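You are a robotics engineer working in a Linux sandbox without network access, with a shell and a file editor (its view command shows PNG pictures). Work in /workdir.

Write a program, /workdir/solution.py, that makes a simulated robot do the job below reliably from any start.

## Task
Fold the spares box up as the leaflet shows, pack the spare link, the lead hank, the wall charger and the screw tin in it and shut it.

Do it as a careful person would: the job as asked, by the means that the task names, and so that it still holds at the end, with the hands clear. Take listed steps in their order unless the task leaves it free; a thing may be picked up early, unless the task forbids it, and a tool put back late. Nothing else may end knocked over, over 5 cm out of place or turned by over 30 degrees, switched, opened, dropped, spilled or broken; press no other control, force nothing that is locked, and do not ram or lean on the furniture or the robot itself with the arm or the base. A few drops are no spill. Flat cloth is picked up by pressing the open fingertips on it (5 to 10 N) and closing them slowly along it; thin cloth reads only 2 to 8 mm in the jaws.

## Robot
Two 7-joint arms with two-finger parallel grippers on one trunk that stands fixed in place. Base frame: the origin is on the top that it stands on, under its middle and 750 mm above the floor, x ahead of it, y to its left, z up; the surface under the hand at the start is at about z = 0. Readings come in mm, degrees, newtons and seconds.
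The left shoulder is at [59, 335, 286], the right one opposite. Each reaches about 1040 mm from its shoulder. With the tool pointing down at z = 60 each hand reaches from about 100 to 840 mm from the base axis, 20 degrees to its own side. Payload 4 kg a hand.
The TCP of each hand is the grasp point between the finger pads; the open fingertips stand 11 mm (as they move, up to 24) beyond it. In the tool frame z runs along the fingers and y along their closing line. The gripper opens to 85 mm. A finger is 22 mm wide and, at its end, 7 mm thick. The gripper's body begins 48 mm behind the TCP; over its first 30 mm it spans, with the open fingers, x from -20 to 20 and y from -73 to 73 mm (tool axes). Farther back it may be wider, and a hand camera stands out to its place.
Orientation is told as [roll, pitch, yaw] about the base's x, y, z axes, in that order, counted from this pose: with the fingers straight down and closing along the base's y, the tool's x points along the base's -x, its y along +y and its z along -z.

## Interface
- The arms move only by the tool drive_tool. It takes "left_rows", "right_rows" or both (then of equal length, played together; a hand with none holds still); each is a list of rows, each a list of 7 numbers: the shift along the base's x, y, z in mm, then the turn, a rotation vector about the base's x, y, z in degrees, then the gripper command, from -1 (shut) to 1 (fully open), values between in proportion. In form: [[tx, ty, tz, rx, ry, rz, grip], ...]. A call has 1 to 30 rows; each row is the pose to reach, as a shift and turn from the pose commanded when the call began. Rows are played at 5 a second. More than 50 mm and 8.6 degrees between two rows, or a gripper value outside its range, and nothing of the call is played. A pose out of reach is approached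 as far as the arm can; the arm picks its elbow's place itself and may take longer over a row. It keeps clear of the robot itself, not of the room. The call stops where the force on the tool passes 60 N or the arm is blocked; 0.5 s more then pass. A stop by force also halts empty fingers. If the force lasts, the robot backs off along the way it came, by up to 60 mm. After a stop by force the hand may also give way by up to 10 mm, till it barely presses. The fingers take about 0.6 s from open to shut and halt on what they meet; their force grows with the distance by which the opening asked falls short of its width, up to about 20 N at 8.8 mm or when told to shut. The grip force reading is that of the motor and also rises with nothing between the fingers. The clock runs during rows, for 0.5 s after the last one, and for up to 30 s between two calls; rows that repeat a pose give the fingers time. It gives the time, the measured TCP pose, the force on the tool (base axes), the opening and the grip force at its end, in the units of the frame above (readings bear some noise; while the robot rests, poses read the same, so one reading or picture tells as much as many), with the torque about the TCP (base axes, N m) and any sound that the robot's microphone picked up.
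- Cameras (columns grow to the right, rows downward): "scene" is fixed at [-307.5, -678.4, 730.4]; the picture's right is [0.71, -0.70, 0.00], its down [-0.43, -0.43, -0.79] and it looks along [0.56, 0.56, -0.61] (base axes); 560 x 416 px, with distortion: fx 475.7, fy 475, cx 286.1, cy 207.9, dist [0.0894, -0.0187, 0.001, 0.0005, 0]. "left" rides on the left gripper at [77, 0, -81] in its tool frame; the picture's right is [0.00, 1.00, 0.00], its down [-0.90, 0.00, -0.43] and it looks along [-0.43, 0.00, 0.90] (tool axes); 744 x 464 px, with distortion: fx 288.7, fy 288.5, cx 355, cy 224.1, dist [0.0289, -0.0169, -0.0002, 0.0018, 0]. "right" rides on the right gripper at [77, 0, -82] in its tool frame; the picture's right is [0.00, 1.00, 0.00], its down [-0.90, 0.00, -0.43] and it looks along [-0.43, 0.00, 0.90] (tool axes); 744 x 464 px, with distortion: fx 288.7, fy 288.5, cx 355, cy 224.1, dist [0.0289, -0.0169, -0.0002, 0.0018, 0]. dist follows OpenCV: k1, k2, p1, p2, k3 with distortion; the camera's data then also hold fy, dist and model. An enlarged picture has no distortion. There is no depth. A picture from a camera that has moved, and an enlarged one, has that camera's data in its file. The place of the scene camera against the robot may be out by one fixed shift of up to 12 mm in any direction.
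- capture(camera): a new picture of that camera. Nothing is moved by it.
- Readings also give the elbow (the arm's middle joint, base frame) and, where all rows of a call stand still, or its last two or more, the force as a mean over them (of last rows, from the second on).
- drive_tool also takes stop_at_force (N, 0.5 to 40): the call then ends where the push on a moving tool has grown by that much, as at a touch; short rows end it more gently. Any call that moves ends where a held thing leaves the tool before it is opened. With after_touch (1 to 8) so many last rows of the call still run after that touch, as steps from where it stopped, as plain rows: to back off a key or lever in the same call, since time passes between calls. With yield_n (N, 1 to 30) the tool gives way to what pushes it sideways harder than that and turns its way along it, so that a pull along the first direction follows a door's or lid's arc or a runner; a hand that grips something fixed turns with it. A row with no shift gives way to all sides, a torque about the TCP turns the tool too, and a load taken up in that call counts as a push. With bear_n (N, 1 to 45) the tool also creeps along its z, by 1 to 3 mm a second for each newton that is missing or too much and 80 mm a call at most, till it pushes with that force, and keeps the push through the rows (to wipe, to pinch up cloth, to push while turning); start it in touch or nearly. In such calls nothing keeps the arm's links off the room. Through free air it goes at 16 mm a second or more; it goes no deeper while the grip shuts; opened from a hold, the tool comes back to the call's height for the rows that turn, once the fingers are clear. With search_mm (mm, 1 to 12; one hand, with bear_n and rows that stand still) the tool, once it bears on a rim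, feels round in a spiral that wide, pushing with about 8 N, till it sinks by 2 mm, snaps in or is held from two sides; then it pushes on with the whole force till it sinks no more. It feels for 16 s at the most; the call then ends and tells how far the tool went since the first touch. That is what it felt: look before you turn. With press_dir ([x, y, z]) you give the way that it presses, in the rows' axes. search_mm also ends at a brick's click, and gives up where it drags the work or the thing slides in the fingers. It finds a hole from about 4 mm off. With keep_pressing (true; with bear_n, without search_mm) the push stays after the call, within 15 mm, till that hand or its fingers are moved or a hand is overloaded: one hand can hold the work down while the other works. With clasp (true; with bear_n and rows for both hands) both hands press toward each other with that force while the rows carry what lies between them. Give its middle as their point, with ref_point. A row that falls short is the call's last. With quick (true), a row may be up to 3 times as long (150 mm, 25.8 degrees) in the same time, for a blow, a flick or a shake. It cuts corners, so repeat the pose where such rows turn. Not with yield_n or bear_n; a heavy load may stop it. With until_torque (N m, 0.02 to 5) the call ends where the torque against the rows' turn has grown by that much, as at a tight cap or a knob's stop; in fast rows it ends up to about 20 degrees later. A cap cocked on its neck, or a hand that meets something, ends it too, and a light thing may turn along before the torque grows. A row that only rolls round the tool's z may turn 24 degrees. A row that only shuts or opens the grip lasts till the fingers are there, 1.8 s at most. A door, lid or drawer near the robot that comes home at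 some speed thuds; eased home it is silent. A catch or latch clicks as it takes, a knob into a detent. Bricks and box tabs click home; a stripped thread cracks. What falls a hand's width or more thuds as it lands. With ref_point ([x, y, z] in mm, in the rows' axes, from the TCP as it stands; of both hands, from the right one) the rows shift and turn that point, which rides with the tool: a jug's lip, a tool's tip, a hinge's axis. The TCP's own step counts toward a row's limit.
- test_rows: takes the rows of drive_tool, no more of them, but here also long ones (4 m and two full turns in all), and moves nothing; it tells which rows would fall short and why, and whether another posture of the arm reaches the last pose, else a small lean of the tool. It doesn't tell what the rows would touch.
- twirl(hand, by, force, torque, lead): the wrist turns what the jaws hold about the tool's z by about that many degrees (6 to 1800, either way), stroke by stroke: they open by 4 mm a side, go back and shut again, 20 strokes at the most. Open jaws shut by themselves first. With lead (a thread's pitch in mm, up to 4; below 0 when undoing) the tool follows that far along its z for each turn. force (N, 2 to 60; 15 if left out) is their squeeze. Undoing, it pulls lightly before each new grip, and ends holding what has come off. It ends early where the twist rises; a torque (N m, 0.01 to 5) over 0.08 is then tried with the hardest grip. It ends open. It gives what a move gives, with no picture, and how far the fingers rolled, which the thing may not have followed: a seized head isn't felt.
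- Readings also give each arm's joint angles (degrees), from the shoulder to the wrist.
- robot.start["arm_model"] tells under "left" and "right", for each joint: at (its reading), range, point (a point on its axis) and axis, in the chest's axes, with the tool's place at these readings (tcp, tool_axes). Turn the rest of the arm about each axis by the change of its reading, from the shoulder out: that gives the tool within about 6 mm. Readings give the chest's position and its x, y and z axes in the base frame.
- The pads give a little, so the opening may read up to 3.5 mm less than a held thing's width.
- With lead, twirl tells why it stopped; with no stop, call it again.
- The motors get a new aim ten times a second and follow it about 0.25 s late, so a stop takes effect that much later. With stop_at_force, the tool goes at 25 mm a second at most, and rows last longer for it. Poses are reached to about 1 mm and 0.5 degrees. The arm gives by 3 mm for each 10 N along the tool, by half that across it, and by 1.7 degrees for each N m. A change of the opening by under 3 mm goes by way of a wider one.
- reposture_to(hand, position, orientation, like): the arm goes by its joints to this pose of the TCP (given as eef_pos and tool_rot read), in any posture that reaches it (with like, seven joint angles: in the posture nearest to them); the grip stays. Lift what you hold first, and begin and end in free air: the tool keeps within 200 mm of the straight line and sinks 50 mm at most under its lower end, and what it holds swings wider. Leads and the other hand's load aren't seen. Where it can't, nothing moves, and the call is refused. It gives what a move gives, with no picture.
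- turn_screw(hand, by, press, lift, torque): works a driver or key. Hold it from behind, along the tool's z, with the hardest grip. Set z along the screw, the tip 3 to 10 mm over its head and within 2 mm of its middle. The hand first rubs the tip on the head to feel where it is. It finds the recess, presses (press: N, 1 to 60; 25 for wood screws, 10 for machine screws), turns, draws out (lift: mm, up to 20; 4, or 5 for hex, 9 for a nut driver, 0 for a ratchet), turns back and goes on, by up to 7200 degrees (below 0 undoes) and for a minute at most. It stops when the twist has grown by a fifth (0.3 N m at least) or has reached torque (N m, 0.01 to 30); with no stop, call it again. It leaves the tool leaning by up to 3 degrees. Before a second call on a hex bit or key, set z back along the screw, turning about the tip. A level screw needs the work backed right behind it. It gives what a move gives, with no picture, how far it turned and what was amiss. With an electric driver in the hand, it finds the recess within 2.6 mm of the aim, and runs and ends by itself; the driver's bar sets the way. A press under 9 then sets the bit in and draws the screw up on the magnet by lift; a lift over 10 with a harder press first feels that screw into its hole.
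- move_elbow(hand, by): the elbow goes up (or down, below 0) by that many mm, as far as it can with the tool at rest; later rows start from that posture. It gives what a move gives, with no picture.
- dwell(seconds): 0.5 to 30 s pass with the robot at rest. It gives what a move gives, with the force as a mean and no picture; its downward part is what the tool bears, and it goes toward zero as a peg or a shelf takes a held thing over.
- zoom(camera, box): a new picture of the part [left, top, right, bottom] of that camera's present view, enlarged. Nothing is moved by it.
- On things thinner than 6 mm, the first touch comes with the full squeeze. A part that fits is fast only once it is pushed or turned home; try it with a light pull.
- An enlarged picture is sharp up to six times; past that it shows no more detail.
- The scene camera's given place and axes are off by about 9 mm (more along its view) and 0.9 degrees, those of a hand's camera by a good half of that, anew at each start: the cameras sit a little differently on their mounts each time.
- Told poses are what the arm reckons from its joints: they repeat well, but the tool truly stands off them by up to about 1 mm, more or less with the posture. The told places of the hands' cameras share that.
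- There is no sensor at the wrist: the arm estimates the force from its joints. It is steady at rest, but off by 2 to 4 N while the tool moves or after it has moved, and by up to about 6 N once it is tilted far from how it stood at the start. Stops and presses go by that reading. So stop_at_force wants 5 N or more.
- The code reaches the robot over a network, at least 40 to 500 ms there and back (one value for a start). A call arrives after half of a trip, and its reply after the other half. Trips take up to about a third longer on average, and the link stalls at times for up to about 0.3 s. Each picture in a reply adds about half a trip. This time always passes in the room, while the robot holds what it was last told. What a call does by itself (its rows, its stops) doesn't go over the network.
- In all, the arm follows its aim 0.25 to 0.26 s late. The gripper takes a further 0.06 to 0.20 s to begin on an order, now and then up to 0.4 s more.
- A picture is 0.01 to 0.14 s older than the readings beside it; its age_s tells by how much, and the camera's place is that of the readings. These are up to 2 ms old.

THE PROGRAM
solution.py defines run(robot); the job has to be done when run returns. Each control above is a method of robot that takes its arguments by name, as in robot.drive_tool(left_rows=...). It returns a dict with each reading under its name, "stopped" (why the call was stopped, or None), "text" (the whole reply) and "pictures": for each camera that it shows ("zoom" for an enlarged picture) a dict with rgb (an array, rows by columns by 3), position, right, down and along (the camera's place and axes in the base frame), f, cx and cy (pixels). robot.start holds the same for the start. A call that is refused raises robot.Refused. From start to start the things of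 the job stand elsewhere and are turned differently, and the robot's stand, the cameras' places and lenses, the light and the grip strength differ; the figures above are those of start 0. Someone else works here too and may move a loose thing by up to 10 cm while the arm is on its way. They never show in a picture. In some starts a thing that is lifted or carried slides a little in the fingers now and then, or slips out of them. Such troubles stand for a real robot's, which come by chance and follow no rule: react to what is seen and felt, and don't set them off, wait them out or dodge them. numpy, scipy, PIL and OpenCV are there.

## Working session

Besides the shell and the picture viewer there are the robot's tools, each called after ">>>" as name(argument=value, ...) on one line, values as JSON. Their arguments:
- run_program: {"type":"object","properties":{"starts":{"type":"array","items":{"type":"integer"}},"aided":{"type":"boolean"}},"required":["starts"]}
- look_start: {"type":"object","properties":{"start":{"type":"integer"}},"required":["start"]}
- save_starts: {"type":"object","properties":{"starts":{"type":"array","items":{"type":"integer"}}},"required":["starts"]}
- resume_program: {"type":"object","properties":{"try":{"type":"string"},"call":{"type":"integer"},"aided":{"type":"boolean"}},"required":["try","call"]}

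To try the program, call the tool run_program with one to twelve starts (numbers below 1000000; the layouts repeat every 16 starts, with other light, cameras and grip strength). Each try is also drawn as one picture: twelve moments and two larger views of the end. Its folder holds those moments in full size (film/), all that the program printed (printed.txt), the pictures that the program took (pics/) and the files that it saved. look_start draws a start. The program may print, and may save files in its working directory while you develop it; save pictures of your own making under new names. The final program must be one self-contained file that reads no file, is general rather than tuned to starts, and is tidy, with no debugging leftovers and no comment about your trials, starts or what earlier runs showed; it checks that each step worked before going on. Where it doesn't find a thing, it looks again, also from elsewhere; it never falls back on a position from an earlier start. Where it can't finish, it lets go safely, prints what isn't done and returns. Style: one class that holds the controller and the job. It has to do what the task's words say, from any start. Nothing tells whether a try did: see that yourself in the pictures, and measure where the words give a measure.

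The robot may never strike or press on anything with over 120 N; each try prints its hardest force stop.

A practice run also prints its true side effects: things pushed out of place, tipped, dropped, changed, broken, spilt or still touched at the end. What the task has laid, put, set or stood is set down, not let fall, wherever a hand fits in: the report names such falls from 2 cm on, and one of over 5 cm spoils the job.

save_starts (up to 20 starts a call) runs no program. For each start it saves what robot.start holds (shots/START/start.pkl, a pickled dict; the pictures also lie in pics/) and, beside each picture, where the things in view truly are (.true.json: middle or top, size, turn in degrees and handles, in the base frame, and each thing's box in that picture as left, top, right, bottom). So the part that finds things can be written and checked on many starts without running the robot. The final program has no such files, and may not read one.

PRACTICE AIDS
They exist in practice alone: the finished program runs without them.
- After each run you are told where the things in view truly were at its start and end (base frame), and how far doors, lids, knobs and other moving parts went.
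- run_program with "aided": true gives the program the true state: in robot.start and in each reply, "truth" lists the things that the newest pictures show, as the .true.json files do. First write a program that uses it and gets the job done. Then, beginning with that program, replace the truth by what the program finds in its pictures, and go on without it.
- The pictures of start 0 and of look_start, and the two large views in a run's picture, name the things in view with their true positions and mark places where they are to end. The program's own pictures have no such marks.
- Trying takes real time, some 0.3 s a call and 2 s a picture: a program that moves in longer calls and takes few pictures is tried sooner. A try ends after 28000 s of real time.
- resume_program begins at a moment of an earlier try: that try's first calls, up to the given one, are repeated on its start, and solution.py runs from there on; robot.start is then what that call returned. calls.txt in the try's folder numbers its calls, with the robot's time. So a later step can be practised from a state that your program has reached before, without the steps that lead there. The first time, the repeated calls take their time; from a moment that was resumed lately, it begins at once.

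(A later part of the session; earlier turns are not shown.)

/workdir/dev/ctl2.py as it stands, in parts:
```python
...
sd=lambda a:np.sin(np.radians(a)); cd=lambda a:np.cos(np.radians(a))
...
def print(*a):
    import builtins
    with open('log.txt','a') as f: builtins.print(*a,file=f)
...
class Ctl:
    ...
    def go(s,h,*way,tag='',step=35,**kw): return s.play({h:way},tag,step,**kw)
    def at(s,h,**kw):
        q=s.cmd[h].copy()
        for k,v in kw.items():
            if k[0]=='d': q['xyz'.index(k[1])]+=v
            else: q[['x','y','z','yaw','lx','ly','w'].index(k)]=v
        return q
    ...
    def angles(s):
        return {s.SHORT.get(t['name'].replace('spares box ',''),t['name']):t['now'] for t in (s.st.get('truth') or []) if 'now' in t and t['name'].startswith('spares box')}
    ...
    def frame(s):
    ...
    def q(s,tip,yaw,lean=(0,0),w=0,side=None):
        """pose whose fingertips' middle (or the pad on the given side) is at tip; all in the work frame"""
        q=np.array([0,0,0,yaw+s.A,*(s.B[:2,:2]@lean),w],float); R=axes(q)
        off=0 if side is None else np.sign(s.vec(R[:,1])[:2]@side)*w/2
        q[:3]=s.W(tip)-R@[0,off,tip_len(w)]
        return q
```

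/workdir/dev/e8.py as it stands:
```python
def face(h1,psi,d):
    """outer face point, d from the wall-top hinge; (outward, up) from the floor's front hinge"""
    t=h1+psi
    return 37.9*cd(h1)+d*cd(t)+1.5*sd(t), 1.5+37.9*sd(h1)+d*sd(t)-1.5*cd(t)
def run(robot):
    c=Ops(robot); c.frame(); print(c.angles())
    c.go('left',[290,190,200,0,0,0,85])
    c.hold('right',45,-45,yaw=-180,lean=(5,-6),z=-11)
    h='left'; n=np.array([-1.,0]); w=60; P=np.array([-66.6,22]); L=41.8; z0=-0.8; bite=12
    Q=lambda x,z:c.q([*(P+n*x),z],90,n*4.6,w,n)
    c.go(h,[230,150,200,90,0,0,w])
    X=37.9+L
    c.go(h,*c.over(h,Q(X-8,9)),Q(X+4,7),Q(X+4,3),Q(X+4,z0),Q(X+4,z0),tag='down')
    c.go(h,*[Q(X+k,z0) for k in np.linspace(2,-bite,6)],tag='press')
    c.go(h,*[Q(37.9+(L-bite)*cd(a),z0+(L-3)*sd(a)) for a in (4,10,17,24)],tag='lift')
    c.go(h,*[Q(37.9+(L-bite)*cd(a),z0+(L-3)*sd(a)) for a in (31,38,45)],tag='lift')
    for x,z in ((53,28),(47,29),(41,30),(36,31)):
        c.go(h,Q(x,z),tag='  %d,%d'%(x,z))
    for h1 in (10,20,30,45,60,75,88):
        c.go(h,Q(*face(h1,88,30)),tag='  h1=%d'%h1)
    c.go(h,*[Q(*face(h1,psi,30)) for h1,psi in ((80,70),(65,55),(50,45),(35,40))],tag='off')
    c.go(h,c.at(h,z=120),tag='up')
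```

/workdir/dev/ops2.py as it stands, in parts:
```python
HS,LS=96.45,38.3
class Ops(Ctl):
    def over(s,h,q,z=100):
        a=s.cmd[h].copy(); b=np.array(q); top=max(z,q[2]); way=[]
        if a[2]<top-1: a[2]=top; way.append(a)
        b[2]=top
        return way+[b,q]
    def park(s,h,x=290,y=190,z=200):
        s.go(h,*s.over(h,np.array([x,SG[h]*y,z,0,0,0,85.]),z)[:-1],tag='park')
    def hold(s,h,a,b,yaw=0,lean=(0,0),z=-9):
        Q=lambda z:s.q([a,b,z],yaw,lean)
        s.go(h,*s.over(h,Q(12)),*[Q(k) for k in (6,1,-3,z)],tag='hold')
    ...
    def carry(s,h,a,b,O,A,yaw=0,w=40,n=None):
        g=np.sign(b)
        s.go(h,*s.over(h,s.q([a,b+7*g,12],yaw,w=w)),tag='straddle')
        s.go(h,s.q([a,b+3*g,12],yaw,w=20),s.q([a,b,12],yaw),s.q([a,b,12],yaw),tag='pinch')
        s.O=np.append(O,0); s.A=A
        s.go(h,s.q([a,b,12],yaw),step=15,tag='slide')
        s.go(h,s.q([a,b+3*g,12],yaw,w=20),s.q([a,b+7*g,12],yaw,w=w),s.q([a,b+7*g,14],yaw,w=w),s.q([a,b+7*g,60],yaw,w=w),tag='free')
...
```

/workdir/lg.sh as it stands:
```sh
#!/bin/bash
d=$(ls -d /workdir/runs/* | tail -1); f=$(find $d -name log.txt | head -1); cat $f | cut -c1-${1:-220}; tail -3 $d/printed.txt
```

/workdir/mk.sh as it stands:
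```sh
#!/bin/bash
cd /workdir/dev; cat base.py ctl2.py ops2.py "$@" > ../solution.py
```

```bash
cd /workdir; ./lg.sh
```

```text
    1  | r p(396,-234,382) e(0.4,0.0,0.3) F(2,-2,-2) w85 g0 el(136,-411,692)  >>  box[188.0, 3.0, 2.0, -80.0, 0]
    3  | r p(330,-230,380) e(0.4,0.5,0.3) F(-1,-2,-1) w85 g0 el(19,-279,702)  >> 
    6  | l p(250,40,200) e(-0.4,-0.1,-0.3) F(-0,-1,-3) w60 g0 el(164,282,691)  >> 
yaw 90 w 60 z 20 ['112', '112', '105', '82', '42', '32']
yaw 90 w 60 z 50 ['95', '95', '85', '58', '35', '18']
yaw 90 w 60 z 90 ['75', '72', '52', '30', '25', '8']
   44  | l p(250,40,200) e(-0.1,-0.2,0.2) F(0,1,-1) w85 g0 el(163,282,691)  >> 
yaw 90 w 85 z 20 ['112', '110', '100', '72', '42', '32']
yaw 90 w 85 z 50 ['108', '105', '95', '70', '35', '18']
yaw 90 w 85 z 90 ['88', '85', '65', '30', '25', '8']
   81  | l p(250,40,200) e(-0.2,-0.2,0.1) F(1,-2,-0) w0 g19 el(163,282,691)  >> 
yaw 90 w 0 z 20 ['95', '92', '78', '58', '42', '32']
yaw 90 w 0 z 50 ['78', '75', '60', '40', '35', '18']
yaw 90 w 0 z 90 ['65', '65', '22', '30', '25', '8']
  120  | l p(250,40,200) e(0.0,-0.3,0.0) F(-0,-1,-2) w0 g19 el(213,304,677)  >> 
yaw 0 w 0 z 20 ['108', '105', '75', '60', '38', '2']
yaw 0 w 0 z 50 ['102', '100', '68', '55', '12', '2']
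yaw 0 w 0 z 90 ['92', '90', '58', '42', '2', '2']
  158  | l p(250,40,200) e(0.1,-0.2,0.2) F(-1,-1,-0) w70 g0 el(212,304,677)  >> 
yaw 0 w 70 z 20 ['108', '105', '75', '62', '60', '48']
yaw 0 w 70 z 50 ['102', '100', '68', '60', '50', '20']
yaw 0 w 70 z 90 ['92', '90', '58', '42', '18', '2']
  200  | l p(250,40,200) e(0.0,-0.1,0.1) F(0,-2,0) w0 g19 el(136,267,695)  >> 
yaw 180 w 0 z 20 ['72', '72', '65', '58', '38', '2']
yaw 180 w 0 z 50 ['62', '62', '52', '40', '12', '2']
yaw 180 w 0 z 90 ['52', '52', '25', '18', '2', '2']
  238  | l p(250,40,200) e(0.0,-0.2,0.0) F(0,-1,-1) w70 g0 el(136,267,695)  >> 
yaw 180 w 70 z 20 ['72', '72', '65', '62', '60', '50']
yaw 180 w 70 z 50 ['62', '62', '62', '60', '50', '20']
yaw 180 w 70 z 90 ['52', '52', '42', '38', '18', '2']
  277  | l p(250,40,200) e(-0.2,-0.4,-0.1) F(-1,1,-1) w60 g0 el(121,258,696)  >> 
yaw 250 w 60 z 20 ['112', '105', '80', '55', '2', '102*']
yaw 250 w 60 z 50 ['95', '88', '70', '35', '2', '2']
yaw 250 w 60 z 90 ['75', '62', '32', '25', '2', '2']
```

```bash
cd /workdir; python3 - <<'E'
s=open('dev/e8.py').read()
s=s.replace("    c.go('left',[290,190,200,0,0,0,85])\n","    c.park('right',y=130,z=300); c.carry('left',30,HS,(225,27),0); c.frame()\n    c.go('left',[290,190,200,0,0,0,85])\n").replace("[-66.6,22]","[-66.6,32]").replace("c.hold('right',45,-45","c.hold('right',45,-35")
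open('dev/e8.py','w').write(s)
E
./mk.sh e8.py
```

```text
(no output)
```

>>> resume_program(try="017_start9", call=44, aided=true)

```text
start 9: the program ran to its end; ended at 131 s after 26 calls; force stops 0; side effects: spares is still touched; picture: runs/021_start9/film.png
truly, at the start (base frame, mm): spares box middle [200.0, -16.0, 2.0], turned -96.0 degrees; spare link middle [132.0, 222.0, 8.0], turned 3.0 degrees; spares box inside top [201.0, -16.0, 3.0], turned -96.0 degrees; lead hank middle [270.0, 171.0, 11.0], turned -3.0 degrees; wall charger middle [55.0, -198.0, 11.0], turned -120.0 degrees; screw tin middle [130.0, -263.0, 9.0], turned -68.0 degrees; box leaflet middle [368.0, -372.0, 133.0], turned -87.0 degrees; spares box right lid wing middle [357.0, -139.0, 2.0], turned to 0.0 degrees (shut 90.0, open 0.0); spares box left lid wing middle [379.0, 72.0, 2.0], turned to 0.0 degrees (shut 90.0, open 0.0); spares box left back ear middle [296.0, 90.0, 2.0], turned to 0.0 degrees (shut 90.0, open 0.0); spares box right back ear middle [272.0, -140.0, 2.0], turned to 0.0 degrees (shut 90.0, open 0.0); spares box lid flap middle [441.0, -41.0, 2.0], turned to 0.0 degrees (shut 90.0, open 0.0); spares box lid middle [365.0, -33.0, 2.0], turned to -0.0 degrees (shut 90.0, open 0.0); spares box back wall middle [285.0, -25.0, 2.0], turned to -0.0 degrees (shut 90.0, open 0.0); spares box left side middle [212.0, 99.0, 2.0], turned to 0.0 degrees (shut 90.0, open 0.0); spares box right side middle [188.0, -131.0, 2.0], turned to 0.0 degrees (shut 90.0, open 0.0)
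truly, at the end (base frame, mm): spares box middle [230.0, 28.0, 1.0], turned -91.0 degrees; spare link middle [132.0, 222.0, 8.0], turned 3.0 degrees; spares box inside top [232.0, 28.0, 3.0], turned -91.0 degrees; lead hank middle [269.0, 170.0, 11.0], turned -3.0 degrees; wall charger middle [55.0, -198.0, 11.0], turned -120.0 degrees; screw tin middle [130.0, -263.0, 9.0], turned -68.0 degrees; spares box right back ear middle [298.0, -60.0, 28.0], turned to 72.8 degrees (shut 90.0, open 0.0); spares box back wall middle [316.0, 26.0, 1.0], turned to 0.4 degrees (shut 90.0, open 0.0); spares box right side middle [228.0, -77.0, 18.0], turned to 62.3 degrees (shut 90.0, open 0.0); spares box left front ear middle [163.0, 113.0, 28.0], turned to 73.8 degrees (shut 90.0, open 0.0); spares box inner wall middle [105.0, 31.0, 15.0], turned to 35.3 degrees (shut 90.0, open 0.0); spares box front wall middle [145.0, 30.0, 2.0], turned to -0.1 degrees (shut 90.0, open 0.0); spares box wall top middle [122.0, 31.0, 2.0], turned to 6.7 degrees (shut 90.0, open 0.0); spares box right front ear middle [160.0, -55.0, 29.0], turned to 76.7 degrees (shut 90.0, open 0.0); spares box left back ear middle [303.0, 112.0, 27.0], turned to 72.0 degrees (shut 90.0, open 0.0); spares box lid middle [397.0, 24.0, 2.0], turned to -0.3 degrees (shut 90.0, open 0.0)
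truly, parts that move: spares box right lid wing turns from 90 (shut) to 0 (open) degrees: 0 at the start, 0 to 0 on the way, 0 at the end; spares box left lid wing turns from 90 (shut) to 0 (open) degrees: 0 at the start, 0 to 0 on the way, 0 at the end; spares box left back ear turns from 90 (shut) to 0 (open) degrees: 0 at the start, 0 to 72.1 on the way, 72 at the end; spares box right back ear turns from 90 (shut) to 0 (open) degrees: 0 at the start, 0 to 73 on the way, 72.8 at the end; spares box lid flap turns from 90 (shut) to 0 (open) degrees: 0 at the start, 0 to 0 on the way, 0 at the end; spares box lid turns from 90 (shut) to 0 (open) degrees: -0 at the start, -0.3 to -0 on the way, -0.3 at the end; spares box back wall turns from 90 (shut) to 0 (open) degrees: -0 at the start, -0 to 0.4 on the way, 0.4 at the end; spares box left side turns from 90 (shut) to 0 (open) degrees: 0 at the start, 0 to 89.9 on the way, 65.7 at the end
```

```bash
cd /workdir; ./lg.sh
```

```text
frame [219.4  18.6   0. ] -0.34 1 5
{'eLF': 74.0, 'eRB': 73.0, 'SR': 62.3, 'eRF': 76.8, 'SL': 63.9, 'BW': 0.1, 'h1': 0.0, 'h2': -0.0, 'h3': -0.0, 'eLB': 72.1}
   !! gap 4 reach 377
   92 park | r p(72,-148,300) e(0.1,-0.2,-0.2) F(0,1,0) w85 g0 el(87,-348,705)  >> eLF=74 SL=64 eLB=72 eRF=77 SR=62 eRB=73 box[219.0, 19.0, 2.0, -90.0, 0]
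   94 straddle | l p(31,103,34) e(0.6,0.0,-0.4) F(0,0,0) w40 g0 el(256,221,642)  >> 
   95 pinch | l p(30,97,37) e(0.4,0.1,1.3) F(-0,2,3) w3 g35 el(253,220,643)  >> SL=90
   96 slide | l p(30,96,37) e(-0.1,-0.5,1.3) F(-2,-2,2) w3 g35 el(255,227,644)  >>  box[223.0, 26.0, 2.0, -90.0, 0]
   98 free | l p(30,104,82) e(0.2,0.2,-0.3) F(-1,-0,-1) w40 g0 el(227,279,669)  >> SL=66
frame [223.4  25.8   0. ] -0.27 1 6
   99  | l p(66,164,200) e(-0.1,-0.7,0.1) F(-1,-1,-0) w85 g0 el(100,349,704)  >> 
  107 hold | r p(47,-37,27) e(-0.5,0.3,13.9) F(-6,-5,35) w0 g29 el(253,-165,622)  >> 
  110  | l p(6,124,200) e(-0.5,0.1,-0.1) F(1,1,0) w60 g0 el(72,337,706)  >> 
  113 down | l p(-122,32,21) e(-0.1,-0.1,0.7) F(1,-1,2) w60 g0 el(97,105,640)  >> 
  115 press | l p(-114,35,20) e(-7.9,3.2,-0.5) F(-19,5,4) w63 g10 el(114,107,639)  >>  box[228.0, 27.0, 1.0, -91.0, 0]
  117 lift | l p(-110,36,36) e(-6.8,4.1,-0.7) F(-16,5,1) w62 g8 el(128,129,649)  >> h3=8 h2=8 h1=3 box[230.0, 28.0, 1.0, -91.0, 0]
  118 lift | l p(-104,35,48) e(-6.8,3.4,-0.3) F(-16,4,4) w62 g9 el(139,146,656)  >> h3=15 h2=16
  119   53,28 | l p(-99,35,50) e(-7.7,2.8,0.9) F(-17,4,8) w63 g9 el(145,151,657)  >> h3=22 h2=23 h1=-0
  120   47,29 | l p(-93,35,53) e(-7.9,2.8,3.2) F(-19,3,17) w64 g13 el(153,158,659)  >> h3=37 h2=18
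  121   41,30 | l p(-87,34,56) e(-8.0,2.4,4.6) F(-17,5,22) w64 g13 el(159,163,659)  >> h3=53 h2=12
  122   36,31 | l p(-80,34,58) e(-5.6,2.1,6.0) F(-12,5,25) w63 g11 el(164,168,660)  >> h3=70 h2=8
  123   h1=10 | l p(-76,34,61) e(-2.7,2.4,2.0) F(-6,3,10) w62 g4 el(159,171,662)  >> h3=73 h2=13
  124   h1=20 | l p(-66,33,64) e(0.2,0.7,-0.3) F(-1,1,-1) w60 g0 el(160,175,664)  >> h2=7 h3=35
  125   h1=30 | l p(-58,33,69) e(-0.1,0.6,0.2) F(-1,0,-0) w60 g0 el(164,183,666)  >> 
  126   h1=45 | l p(-45,32,73) e(0.3,-0.4,0.2) F(-1,0,-1) w60 g0 el(172,190,667)  >> 
  127   h1=60 | l p(-33,32,72) e(-0.2,0.4,-0.3) F(-1,1,0) w60 g0 el(180,193,665)  >> 
  128   h1=75 | l p(-19,32,69) e(0.5,-0.2,-0.2) F(-1,0,-0) w60 g0 el(188,193,662)  >> 
   !! gap -1 reach 313
  129   h1=88 | l p(-9,33,64) e(0.5,0.6,-0.2) F(-1,1,1) w60 g0 el(195,189,659)  >> 
  130 off | l p(-78,32,73) e(0.1,0.4,0.1) F(0,-0,0) w60 g0 el(151,182,669)  >> 
  131 up | l p(-78,32,121) e(0.4,-0.2,0.8) F(-1,1,-1) w60 g0 el(141,236,688)  >> 
```

```bash
cd /workdir; cat > dev/e8.py <<'E'
def face(h1,psi,d):
    """outer face point, d from the wall-top hinge; (outward, up) from the floor's front hinge"""
    t=h1+psi
    return 37.9*cd(h1)+d*cd(t)+1.5*sd(t), 1.5+37.9*sd(h1)+d*sd(t)-1.5*cd(t)
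def run(robot):
    c=Ops(robot); c.frame(); print(c.angles())
    c.park('right',y=130,z=300); c.carry('left',30,HS,(222,29),0); c.frame()
    c.go('left',[290,190,200,0,0,0,85])
    c.hold('right',45,-42,yaw=-180,lean=(5,-6),z=-11)
    h='left'; n=np.array([-1.,0]); w=60; P=np.array([-66.6,32]); L=41.8; z0=-0.8; bite=11
    Q=lambda x,z:c.q([*(P+n*x),z],90,n*4.6,w,n)
    c.go(h,[230,150,200,90,0,0,w])
    X=37.9+L
    c.go(h,*c.over(h,Q(X-8,9)),Q(X+4,7),Q(X+4,3),Q(X+4,z0),Q(X+4,z0),tag='down')
    c.go(h,*[Q(X+k,z0) for k in np.linspace(2,-bite,6)],tag='press')
    arc=lambda a,r:Q(37.9+L*cd(a)-r*cd(a*0.7),z0+L*sd(a)-r*sd(a*0.7))
    for seg in ((4,10,17,24),(31,38,45),(53,61),(69,77),(85,93)):
        c.go(h,*[arc(a,bite) for a in seg],tag='curl%d'%seg[-1])
    c.go(h,*[arc(a,4) for a in (80,65,50)],arc(40,-5),Q(X+2,20),Q(X+2,12),tag='rel'); c.frame()
    for x,z in ((70,14),(66,20),(60,28),(52,36)):
        c.go(h,Q(x,z),tag='  %d,%d'%(x,z))
    for h1 in (25,35,45,60,75,88):
        c.go(h,Q(*face(h1,70,30)),tag='  h1=%d'%h1)
    c.go(h,*[Q(*face(h1,psi,30)) for h1,psi in ((80,60),(65,50),(50,42),(35,35))],tag='off')
    c.go(h,c.at(h,z=120),tag='up'); c.frame()
E
./mk.sh e8.py
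```

```text
(no output)
```

>>> resume_program(try="017_start9", call=44, aided=true)

```text
start 9: the program ran to its end; ended at 136 s after 29 calls; force stops 0; side effects: spares is still touched; picture: runs/022_start9/film.png
truly, at the start (base frame, mm): spares box middle [200.0, -16.0, 2.0], turned -96.0 degrees; spare link middle [132.0, 222.0, 8.0], turned 3.0 degrees; spares box inside top [201.0, -16.0, 3.0], turned -96.0 degrees; lead hank middle [270.0, 171.0, 11.0], turned -3.0 degrees; wall charger middle [55.0, -198.0, 11.0], turned -120.0 degrees; screw tin middle [130.0, -263.0, 9.0], turned -68.0 degrees; box leaflet middle [368.0, -372.0, 133.0], turned -87.0 degrees; spares box right lid wing middle [357.0, -139.0, 2.0], turned to 0.0 degrees (shut 90.0, open 0.0); spares box left lid wing middle [379.0, 72.0, 2.0], turned to 0.0 degrees (shut 90.0, open 0.0); spares box left back ear middle [296.0, 90.0, 2.0], turned to 0.0 degrees (shut 90.0, open 0.0); spares box right back ear middle [272.0, -140.0, 2.0], turned to 0.0 degrees (shut 90.0, open 0.0); spares box lid flap middle [441.0, -41.0, 2.0], turned to 0.0 degrees (shut 90.0, open 0.0); spares box lid middle [365.0, -33.0, 2.0], turned to -0.0 degrees (shut 90.0, open 0.0); spares box back wall middle [285.0, -25.0, 2.0], turned to -0.0 degrees (shut 90.0, open 0.0); spares box left side middle [212.0, 99.0, 2.0], turned to 0.0 degrees (shut 90.0, open 0.0); spares box right side middle [188.0, -131.0, 2.0], turned to 0.0 degrees (shut 90.0, open 0.0)
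truly, at the end (base frame, mm): spares box middle [227.0, 30.0, 1.0], turned -91.0 degrees; spare link middle [132.0, 222.0, 8.0], turned 3.0 degrees; spares box inside top [228.0, 30.0, 3.0], turned -91.0 degrees; lead hank middle [269.0, 171.0, 11.0], turned -4.0 degrees; wall charger middle [55.0, -198.0, 11.0], turned -120.0 degrees; screw tin middle [130.0, -263.0, 9.0], turned -68.0 degrees; spares box right back ear middle [294.0, -59.0, 28.0], turned to 72.8 degrees (shut 90.0, open 0.0); spares box back wall middle [312.0, 28.0, 2.0], turned to 0.7 degrees (shut 90.0, open 0.0); spares box right side middle [224.0, -75.0, 18.0], turned to 62.3 degrees (shut 90.0, open 0.0); spares box left front ear middle [159.0, 115.0, 28.0], turned to 73.8 degrees (shut 90.0, open 0.0); spares box inner wall middle [104.0, 33.0, 17.0], turned to 48.4 degrees (shut 90.0, open 0.0); spares box front wall middle [141.0, 32.0, 2.0], turned to 0.2 degrees (shut 90.0, open 0.0); spares box right front ear middle [156.0, -53.0, 29.0], turned to 76.6 degrees (shut 90.0, open 0.0); spares box wall top middle [119.0, 33.0, 2.0], turned to 3.1 degrees (shut 90.0, open 0.0); spares box lid middle [393.0, 26.0, 2.0], turned to -0.4 degrees (shut 90.0, open 0.0); spares box left back ear middle [299.0, 113.0, 27.0], turned to 72.0 degrees (shut 90.0, open 0.0)
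truly, parts that move: spares box right lid wing turns from 90 (shut) to 0 (open) degrees: 0 at the start, 0 to 0 on the way, 0 at the end; spares box left lid wing turns from 90 (shut) to 0 (open) degrees: 0 at the start, 0 to 0 on the way, 0 at the end; spares box left back ear turns from 90 (shut) to 0 (open) degrees: 0 at the start, 0 to 72.1 on the way, 72 at the end; spares box right back ear turns from 90 (shut) to 0 (open) degrees: 0 at the start, 0 to 73 on the way, 72.8 at the end; spares box lid flap turns from 90 (shut) to 0 (open) degrees: 0 at the start, 0 to 0 on the way, -0 at the end; spares box lid turns from 90 (shut) to 0 (open) degrees: -0 at the start, -0.4 to -0 on the way, -0.4 at the end; spares box back wall turns from 90 (shut) to 0 (open) degrees: -0 at the start, -0 to 0.8 on the way, 0.7 at the end; spares box left side turns from 90 (shut) to 0 (open) degrees: 0 at the start, 0 to 89.9 on the way, 65.7 at the end
```

```bash
cd /workdir; ./lg.sh
```

```text
frame [219.4  18.6   0. ] -0.34 1 5
{'eLF': 74.0, 'eRB': 73.0, 'SR': 62.3, 'eRF': 76.8, 'SL': 63.9, 'BW': 0.1, 'h1': 0.0, 'h2': -0.0, 'h3': -0.0, 'eLB': 72.1}
   !! gap 4 reach 377
   92 park | r p(72,-148,300) e(0.1,-0.2,-0.2) F(0,1,0) w85 g0 el(87,-348,705)  >> eLF=74 SL=64 eLB=72 eRF=77 SR=62 eRB=73 box[219.0, 19.0, 2.0, -90.0, 0]
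   94 straddle | l p(31,103,34) e(0.6,0.0,-0.4) F(0,0,0) w40 g0 el(256,221,642)  >> 
   95 pinch | l p(30,97,37) e(0.4,0.1,1.3) F(-0,2,3) w3 g35 el(253,220,643)  >> SL=90
   96 slide | l p(30,96,37) e(-0.4,-0.7,1.3) F(-4,-1,8) w3 g35 el(253,226,645)  >>  box[220.0, 27.0, 2.0, -90.0, 0]
   98 free | l p(30,104,82) e(0.3,0.2,-0.3) F(-0,-0,-1) w40 g0 el(225,279,670)  >> SL=66
frame [220.4  27.4   0. ] -0.24 1 6
   99  | l p(69,162,200) e(-0.4,-0.6,0.1) F(-1,-1,-0) w85 g0 el(99,349,704)  >> 
  107 hold | r p(47,-44,27) e(0.4,0.5,13.8) F(-4,-5,34) w0 g29 el(251,-168,624)  >> 
  110  | l p(9,123,200) e(0.2,0.1,0.5) F(0,1,-0) w60 g0 el(72,337,706)  >> 
  113 down | l p(-122,32,21) e(-0.3,0.4,0.6) F(1,-0,4) w60 g1 el(94,105,640)  >> 
  115 press | l p(-115,35,20) e(-8.2,3.0,-0.5) F(-19,5,5) w63 g10 el(110,107,639)  >>  box[224.0, 29.0, 1.0, -91.0, 0]
  117 curl24 | l p(-111,36,33) e(-7.4,4.1,-1.2) F(-18,6,1) w62 g9 el(123,125,648)  >> h3=7 h2=8 h1=2 box[226.0, 29.0, 1.0, -91.0, 0]
  118 curl45 | l p(-104,36,45) e(-7.9,3.9,0.4) F(-18,6,6) w63 g10 el(137,142,655)  >> h3=20 h2=17 h1=-0
  120 curl61 | l p(-97,36,52) e(-8.4,3.6,2.0) F(-19,6,13) w63 g12 el(147,154,658)  >> h3=38 h2=14
  121 curl77 | l p(-86,35,56) e(-6.9,3.5,4.1) F(-16,7,21) w63 g12 el(158,164,660)  >> h3=64 h2=6
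  122 curl93 | l p(-70,33,53) e(-0.5,0.9,1.1) F(-1,2,5) w62 g1 el(157,160,658)  >> h3=101 h2=8
  124 rel | l p(-120,33,33) e(-0.2,0.6,-0.1) F(1,0,1) w60 g0 el(106,121,648)  >> h3=43 h2=2
frame [227.1  29.4   0. ] -1.28 1 5
  125   70,14 | l p(-108,32,35) e(-0.2,-0.5,-0.3) F(-2,-1,1) w60 g1 el(122,128,650)  >> h3=45
  126   66,20 | l p(-104,33,41) e(-0.2,0.6,-0.2) F(-2,-0,-2) w60 g0 el(128,138,654)  >> h3=49 h2=4 h1=2
  127   60,28 | l p(-98,33,49) e(0.1,0.9,0.1) F(-2,0,-1) w60 g1 el(137,150,659)  >> h3=56 h2=6 h1=5
  128   52,36 | l p(-90,32,57) e(-0.3,0.3,0.1) F(-2,0,-2) w60 g0 el(145,162,662)  >> h3=64 h2=7 h1=7
  128   h1=25 | l p(-72,33,68) e(-0.6,0.5,-0.4) F(-4,-1,-1) w61 g1 el(159,182,667)  >> h3=82 h1=13 h2=11
  129   h1=35 | l p(-62,32,74) e(0.6,-0.1,0.3) F(-2,-0,-1) w60 g0 el(164,191,669)  >> h1=0 h3=48 h2=3
  130   h1=45 | l p(-54,33,78) e(-0.1,0.7,0.4) F(-2,-0,-1) w60 g0 el(169,197,670)  >> 
  131   h1=60 | l p(-39,33,79) e(-0.1,0.6,-0.6) F(-2,0,-0) w60 g0 el(177,202,669)  >> 
  132   h1=75 | l p(-24,32,77) e(0.2,0.3,-0.7) F(-2,1,-0) w60 g0 el(187,204,667)  >> 
   !! gap 4 reach 313
  133   h1=88 | l p(-12,33,74) e(0.2,0.6,0.4) F(-2,1,1) w60 g0 el(194,202,664)  >> 
  135 off | l p(-81,33,72) e(-0.2,0.8,0.3) F(0,0,0) w60 g0 el(153,185,670)  >> 
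  136 up | l p(-81,32,120) e(-0.2,-0.1,0.5) F(0,0,0) w60 g0 el(141,240,689)  >> 
frame [226.7  29.9   0. ] -1.62 1 5
```

```bash
cd /workdir; cat > dev/e8.py <<'E'
def face(h1,psi,d):
    """outer face point, d from the wall-top hinge; (outward, up) from the floor's front hinge"""
    t=h1+psi
    return 37.9*cd(h1)+d*cd(t)+1.5*sd(t), 1.5+37.9*sd(h1)+d*sd(t)-1.5*cd(t)
def run(robot):
    c=Ops(robot); c.frame(); print(c.angles())
    c.park('right',y=130,z=300); c.carry('left',30,HS,(222,29),0); c.frame()
    c.go('left',[290,190,200,0,0,0,85])
    c.hold('right',45,-42,yaw=-180,lean=(5,-6),z=-11)
    h='left'; n=np.array([-1.,0]); w=60; P=np.array([-66.6,32]); z0=-0.8; bite=6
    Q=lambda x,z,w=w:c.q([*(P+n*x),z],90,n*4.6,w,n)
    c.go(h,[230,150,200,90,0,0,w])
    X=79.7
    c.go(h,*c.over(h,Q(X-8,9)),Q(X+4,7),Q(X+4,3),Q(X+4,z0),Q(X+4,z0),tag='down')
    c.go(h,*[Q(X+k,z0) for k in np.linspace(2,-bite,4)],tag='press')
    arc=lambda a:Q((X-bite-min(a,20)/14)*cd(a),z0+(X-bite/2)*sd(a))
    for seg in ((2,5,9),(13,17),(21,25),(30,35),(40,)):
        c.go(h,*[arc(a) for a in seg],tag='lift%d'%seg[-1])
    c.go(h,arc(30),Q(X-2,26),Q(X+4,15),Q(X+4,4),tag='rel'); c.frame()
    c.go(h,Q(X-4,4),*[Q(X*cd(a)-3,X*sd(a)-16) for a in (22,30,40,50,60,70,80)],Q(1.5,60),tag='raise')
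    c.go(h,Q(1.5,50),Q(1.5,42),tag='sink')
    c.go(h,*[Q(1.5,42,k) for k in (45,30,15)],tag='close')
    def G(h1,tilt,w=0):
        return c.q([*(P+n*(37.9*cd(h1)-3*sd(tilt))),1.5+37.9*sd(h1)+3*cd(tilt)],90,-n*tilt,w)
    c.go(h,G(90,0),G(90,0),G(90,0),tag='pinch')
    for h1,t in ((75,3),(60,6),(45,9),(30,12),(22,14),(45,14),(70,14)):
        c.go(h,G(h1,t),step=6,tag='bend%d'%h1)
    c.go(h,G(50,0),G(40,0,30),G(40,0,30),tag='open')
    c.go(h,c.at(h,z=120),tag='up'); c.frame()
E
./mk.sh e8.py
```

```text
(no output)
```

>>> resume_program(try="017_start9", call=44, aided=true)

```text
start 9: the program ran to its end; ended at 139 s after 30 calls; force stops 0; side effects: spares is still touched; picture: runs/023_start9/film.png
truly, at the start (base frame, mm): spares box middle [200.0, -16.0, 2.0], turned -96.0 degrees; spare link middle [132.0, 222.0, 8.0], turned 3.0 degrees; spares box inside top [201.0, -16.0, 3.0], turned -96.0 degrees; lead hank middle [270.0, 171.0, 11.0], turned -3.0 degrees; wall charger middle [55.0, -198.0, 11.0], turned -120.0 degrees; screw tin middle [130.0, -263.0, 9.0], turned -68.0 degrees; box leaflet middle [368.0, -372.0, 133.0], turned -87.0 degrees; spares box right lid wing middle [357.0, -139.0, 2.0], turned to 0.0 degrees (shut 90.0, open 0.0); spares box left lid wing middle [379.0, 72.0, 2.0], turned to 0.0 degrees (shut 90.0, open 0.0); spares box left back ear middle [296.0, 90.0, 2.0], turned to 0.0 degrees (shut 90.0, open 0.0); spares box right back ear middle [272.0, -140.0, 2.0], turned to 0.0 degrees (shut 90.0, open 0.0); spares box lid flap middle [441.0, -41.0, 2.0], turned to 0.0 degrees (shut 90.0, open 0.0); spares box lid middle [365.0, -33.0, 2.0], turned to -0.0 degrees (shut 90.0, open 0.0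); spares box back wall middle [285.0, -25.0, 2.0], turned to -0.0 degrees (shut 90.0, open 0.0); spares box left side middle [212.0, 99.0, 2.0], turned to 0.0 degrees (shut 90.0, open 0.0); spares box right side middle [188.0, -131.0, 2.0], turned to 0.0 degrees (shut 90.0, open 0.0)
truly, at the end (base frame, mm): spares box middle [224.0, 30.0, 1.0], turned -91.0 degrees; spare link middle [132.0, 222.0, 8.0], turned 3.0 degrees; spares box inside top [226.0, 30.0, 3.0], turned -91.0 degrees; lead hank middle [269.0, 171.0, 11.0], turned -4.0 degrees; wall charger middle [55.0, -198.0, 11.0], turned -120.0 degrees; screw tin middle [130.0, -263.0, 9.0], turned -68.0 degrees; spares box right back ear middle [292.0, -58.0, 28.0], turned to 72.8 degrees (shut 90.0, open 0.0); spares box back wall middle [310.0, 28.0, 2.0], turned to 0.5 degrees (shut 90.0, open 0.0); spares box right side middle [222.0, -76.0, 18.0], turned to 62.3 degrees (shut 90.0, open 0.0); spares box left front ear middle [156.0, 115.0, 28.0], turned to 73.8 degrees (shut 90.0, open 0.0); spares box front wall middle [138.0, 31.0, 2.0], turned to 0.1 degrees (shut 90.0, open 0.0); spares box right front ear middle [154.0, -54.0, 29.0], turned to 76.7 degrees (shut 90.0, open 0.0); spares box wall top middle [116.0, 32.0, 2.0], turned to -0.2 degrees (shut 90.0, open 0.0); spares box inner wall middle [94.0, 32.0, 2.0], turned to 0.0 degrees (shut 90.0, open 0.0); spares box lid middle [390.0, 27.0, 2.0], turned to -0.2 degrees (shut 90.0, open 0.0); spares box left back ear middle [296.0, 114.0, 27.0], turned to 72.0 degrees (shut 90.0, open 0.0)
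truly, parts that move: spares box right lid wing turns from 90 (shut) to 0 (open) degrees: 0 at the start, 0 to 0 on the way, 0 at the end; spares box left lid wing turns from 90 (shut) to 0 (open) degrees: 0 at the start, 0 to 0 on the way, 0 at the end; spares box left back ear turns from 90 (shut) to 0 (open) degrees: 0 at the start, 0 to 72.1 on the way, 72 at the end; spares box right back ear turns from 90 (shut) to 0 (open) degrees: 0 at the start, 0 to 73 on the way, 72.8 at the end; spares box lid flap turns from 90 (shut) to 0 (open) degrees: 0 at the start, 0 to 0 on the way, -0 at the end; spares box lid turns from 90 (shut) to 0 (open) degrees: -0 at the start, -0.2 to -0 on the way, -0.2 at the end; spares box back wall turns from 90 (shut) to 0 (open) degrees: -0 at the start, -0 to 0.5 on the way, 0.5 at the end; spares box left side turns from 90 (shut) to 0 (open) degrees: 0 at the start, 0 to 89.9 on the way, 65.7 at the end
```

```bash
cd /workdir; ./lg.sh
```

```text
frame [219.4  18.6   0. ] -0.34 1 5
{'eLF': 74.0, 'eRB': 73.0, 'SR': 62.3, 'eRF': 76.8, 'SL': 63.9, 'BW': 0.1, 'h1': 0.0, 'h2': -0.0, 'h3': -0.0, 'eLB': 72.1}
   !! gap 4 reach 377
   92 park | r p(72,-148,300) e(0.1,-0.2,-0.2) F(0,1,0) w85 g0 el(87,-348,705)  >> eLF=74 SL=64 eLB=72 eRF=77 SR=62 eRB=73 box[219.0, 19.0, 2.0, -90.0, 0]
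   94 straddle | l p(31,103,34) e(0.6,0.0,-0.4) F(0,0,0) w40 g0 el(256,221,642)  >> 
   95 pinch | l p(30,97,37) e(0.4,0.1,1.3) F(-0,2,3) w3 g35 el(253,220,643)  >> SL=90
   96 slide | l p(30,96,37) e(-0.4,-0.7,1.3) F(-4,-1,8) w3 g35 el(253,226,645)  >>  box[220.0, 27.0, 2.0, -90.0, 0]
   98 free | l p(30,104,82) e(0.3,0.2,-0.3) F(-0,-0,-1) w40 g0 el(225,279,670)  >> SL=66
frame [220.4  27.4   0. ] -0.24 1 6
   99  | l p(69,162,200) e(-0.4,-0.6,0.1) F(-1,-1,-0) w85 g0 el(99,349,704)  >> 
  107 hold | r p(47,-44,27) e(0.2,0.2,13.8) F(-5,-6,35) w0 g29 el(251,-168,624)  >> 
  110  | l p(9,123,200) e(-0.0,0.4,0.4) F(0,1,-0) w60 g0 el(71,337,706)  >> 
  113 down | l p(-122,32,21) e(-0.4,0.4,0.7) F(1,0,3) w60 g0 el(95,105,640)  >> 
  115 press | l p(-118,34,20) e(-6.0,2.0,-0.1) F(-14,3,4) w62 g7 el(105,106,639)  >>  box[222.0, 29.0, 1.0, -91.0, 0]
  116 lift9 | l p(-116,35,31) e(-5.2,3.1,-1.2) F(-11,4,-1) w62 g6 el(115,121,647)  >> h3=4 h2=4 h1=4 box[224.0, 29.0, 1.0, -91.0, 0]
  117 lift17 | l p(-112,35,43) e(-4.6,2.6,-0.3) F(-12,3,1) w62 g6 el(125,136,654)  >> h3=8 h2=9 h1=7
  118 lift25 | l p(-104,32,53) e(-0.6,0.1,-0.3) F(-1,0,-0) w60 g0 el(131,150,660)  >> h2=-0 h3=0 h1=0
  119 lift35 | l p(-97,32,64) e(0.2,0.3,-0.4) F(-2,0,-0) w60 g0 el(138,167,666)  >> 
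  120 lift40 | l p(-94,32,71) e(0.0,-0.2,0.8) F(-1,-1,-1) w60 g0 el(141,175,669)  >> 
  122 rel | l p(-122,32,25) e(-0.3,-0.2,0.1) F(0,0,0) w60 g0 el(99,111,643)  >> 
frame [224.4  29.    0. ] -0.95 1 5
  124 raise | l p(-40,33,82) e(0.0,0.7,0.4) F(-1,1,0) w60 g0 el(175,204,670)  >> 
  126 sink | l p(-40,33,63) e(-0.1,0.5,-0.1) F(-0,1,0) w60 g0 el(178,183,662)  >> 
  127 close | l p(-62,32,67) e(0.4,0.2,0.0) F(1,0,-0) w15 g0 el(162,181,666)  >> 
  128 pinch | l p(-66,32,67) e(0.2,0.5,0.2) F(1,0,0) w0 g32 el(191,191,661)  >> 
  129 bend75 | l p(-74,32,65) e(0.7,-0.2,0.0) F(0,0,-0) w0 g32 el(208,195,656)  >> 
  130 bend60 | l p(-83,32,61) e(-0.4,-0.3,-0.2) F(1,-0,0) w0 g33 el(222,194,650)  >> 
  132 bend45 | l p(-89,32,55) e(-0.2,-0.1,-0.1) F(0,0,0) w0 g32 el(241,194,640)  >> 
  133 bend30 | l p(-94,32,47) e(-0.5,-0.4,0.2) F(0,0,1) w0 g32 el(262,191,628)  >> 
  134 bend22 | l p(-95,32,42) e(0.3,-0.3,-0.1) F(-0,-0,1) w0 g32 el(278,193,619)  >> 
  135 bend45 | l p(-87,32,55) e(-0.1,-0.1,0.2) F(-2,1,-0) w0 g32 el(278,210,625)  >> 
   !! gap 8 reach 320
  136 bend70 | l p(-73,32,64) e(0.2,0.3,0.3) F(-1,-0,1) w0 g32 el(282,225,627)  >> 
  138 open | l p(-96,32,53) e(-0.4,0.5,0.2) F(1,-0,-0) w30 g0 el(172,165,656)  >> 
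  139 up | l p(-95,32,120) e(0.3,-0.3,0.3) F(-0,0,0) w30 g0 el(157,243,686)  >> 
frame [224.4  29.8   0. ] -0.9 1 5
```

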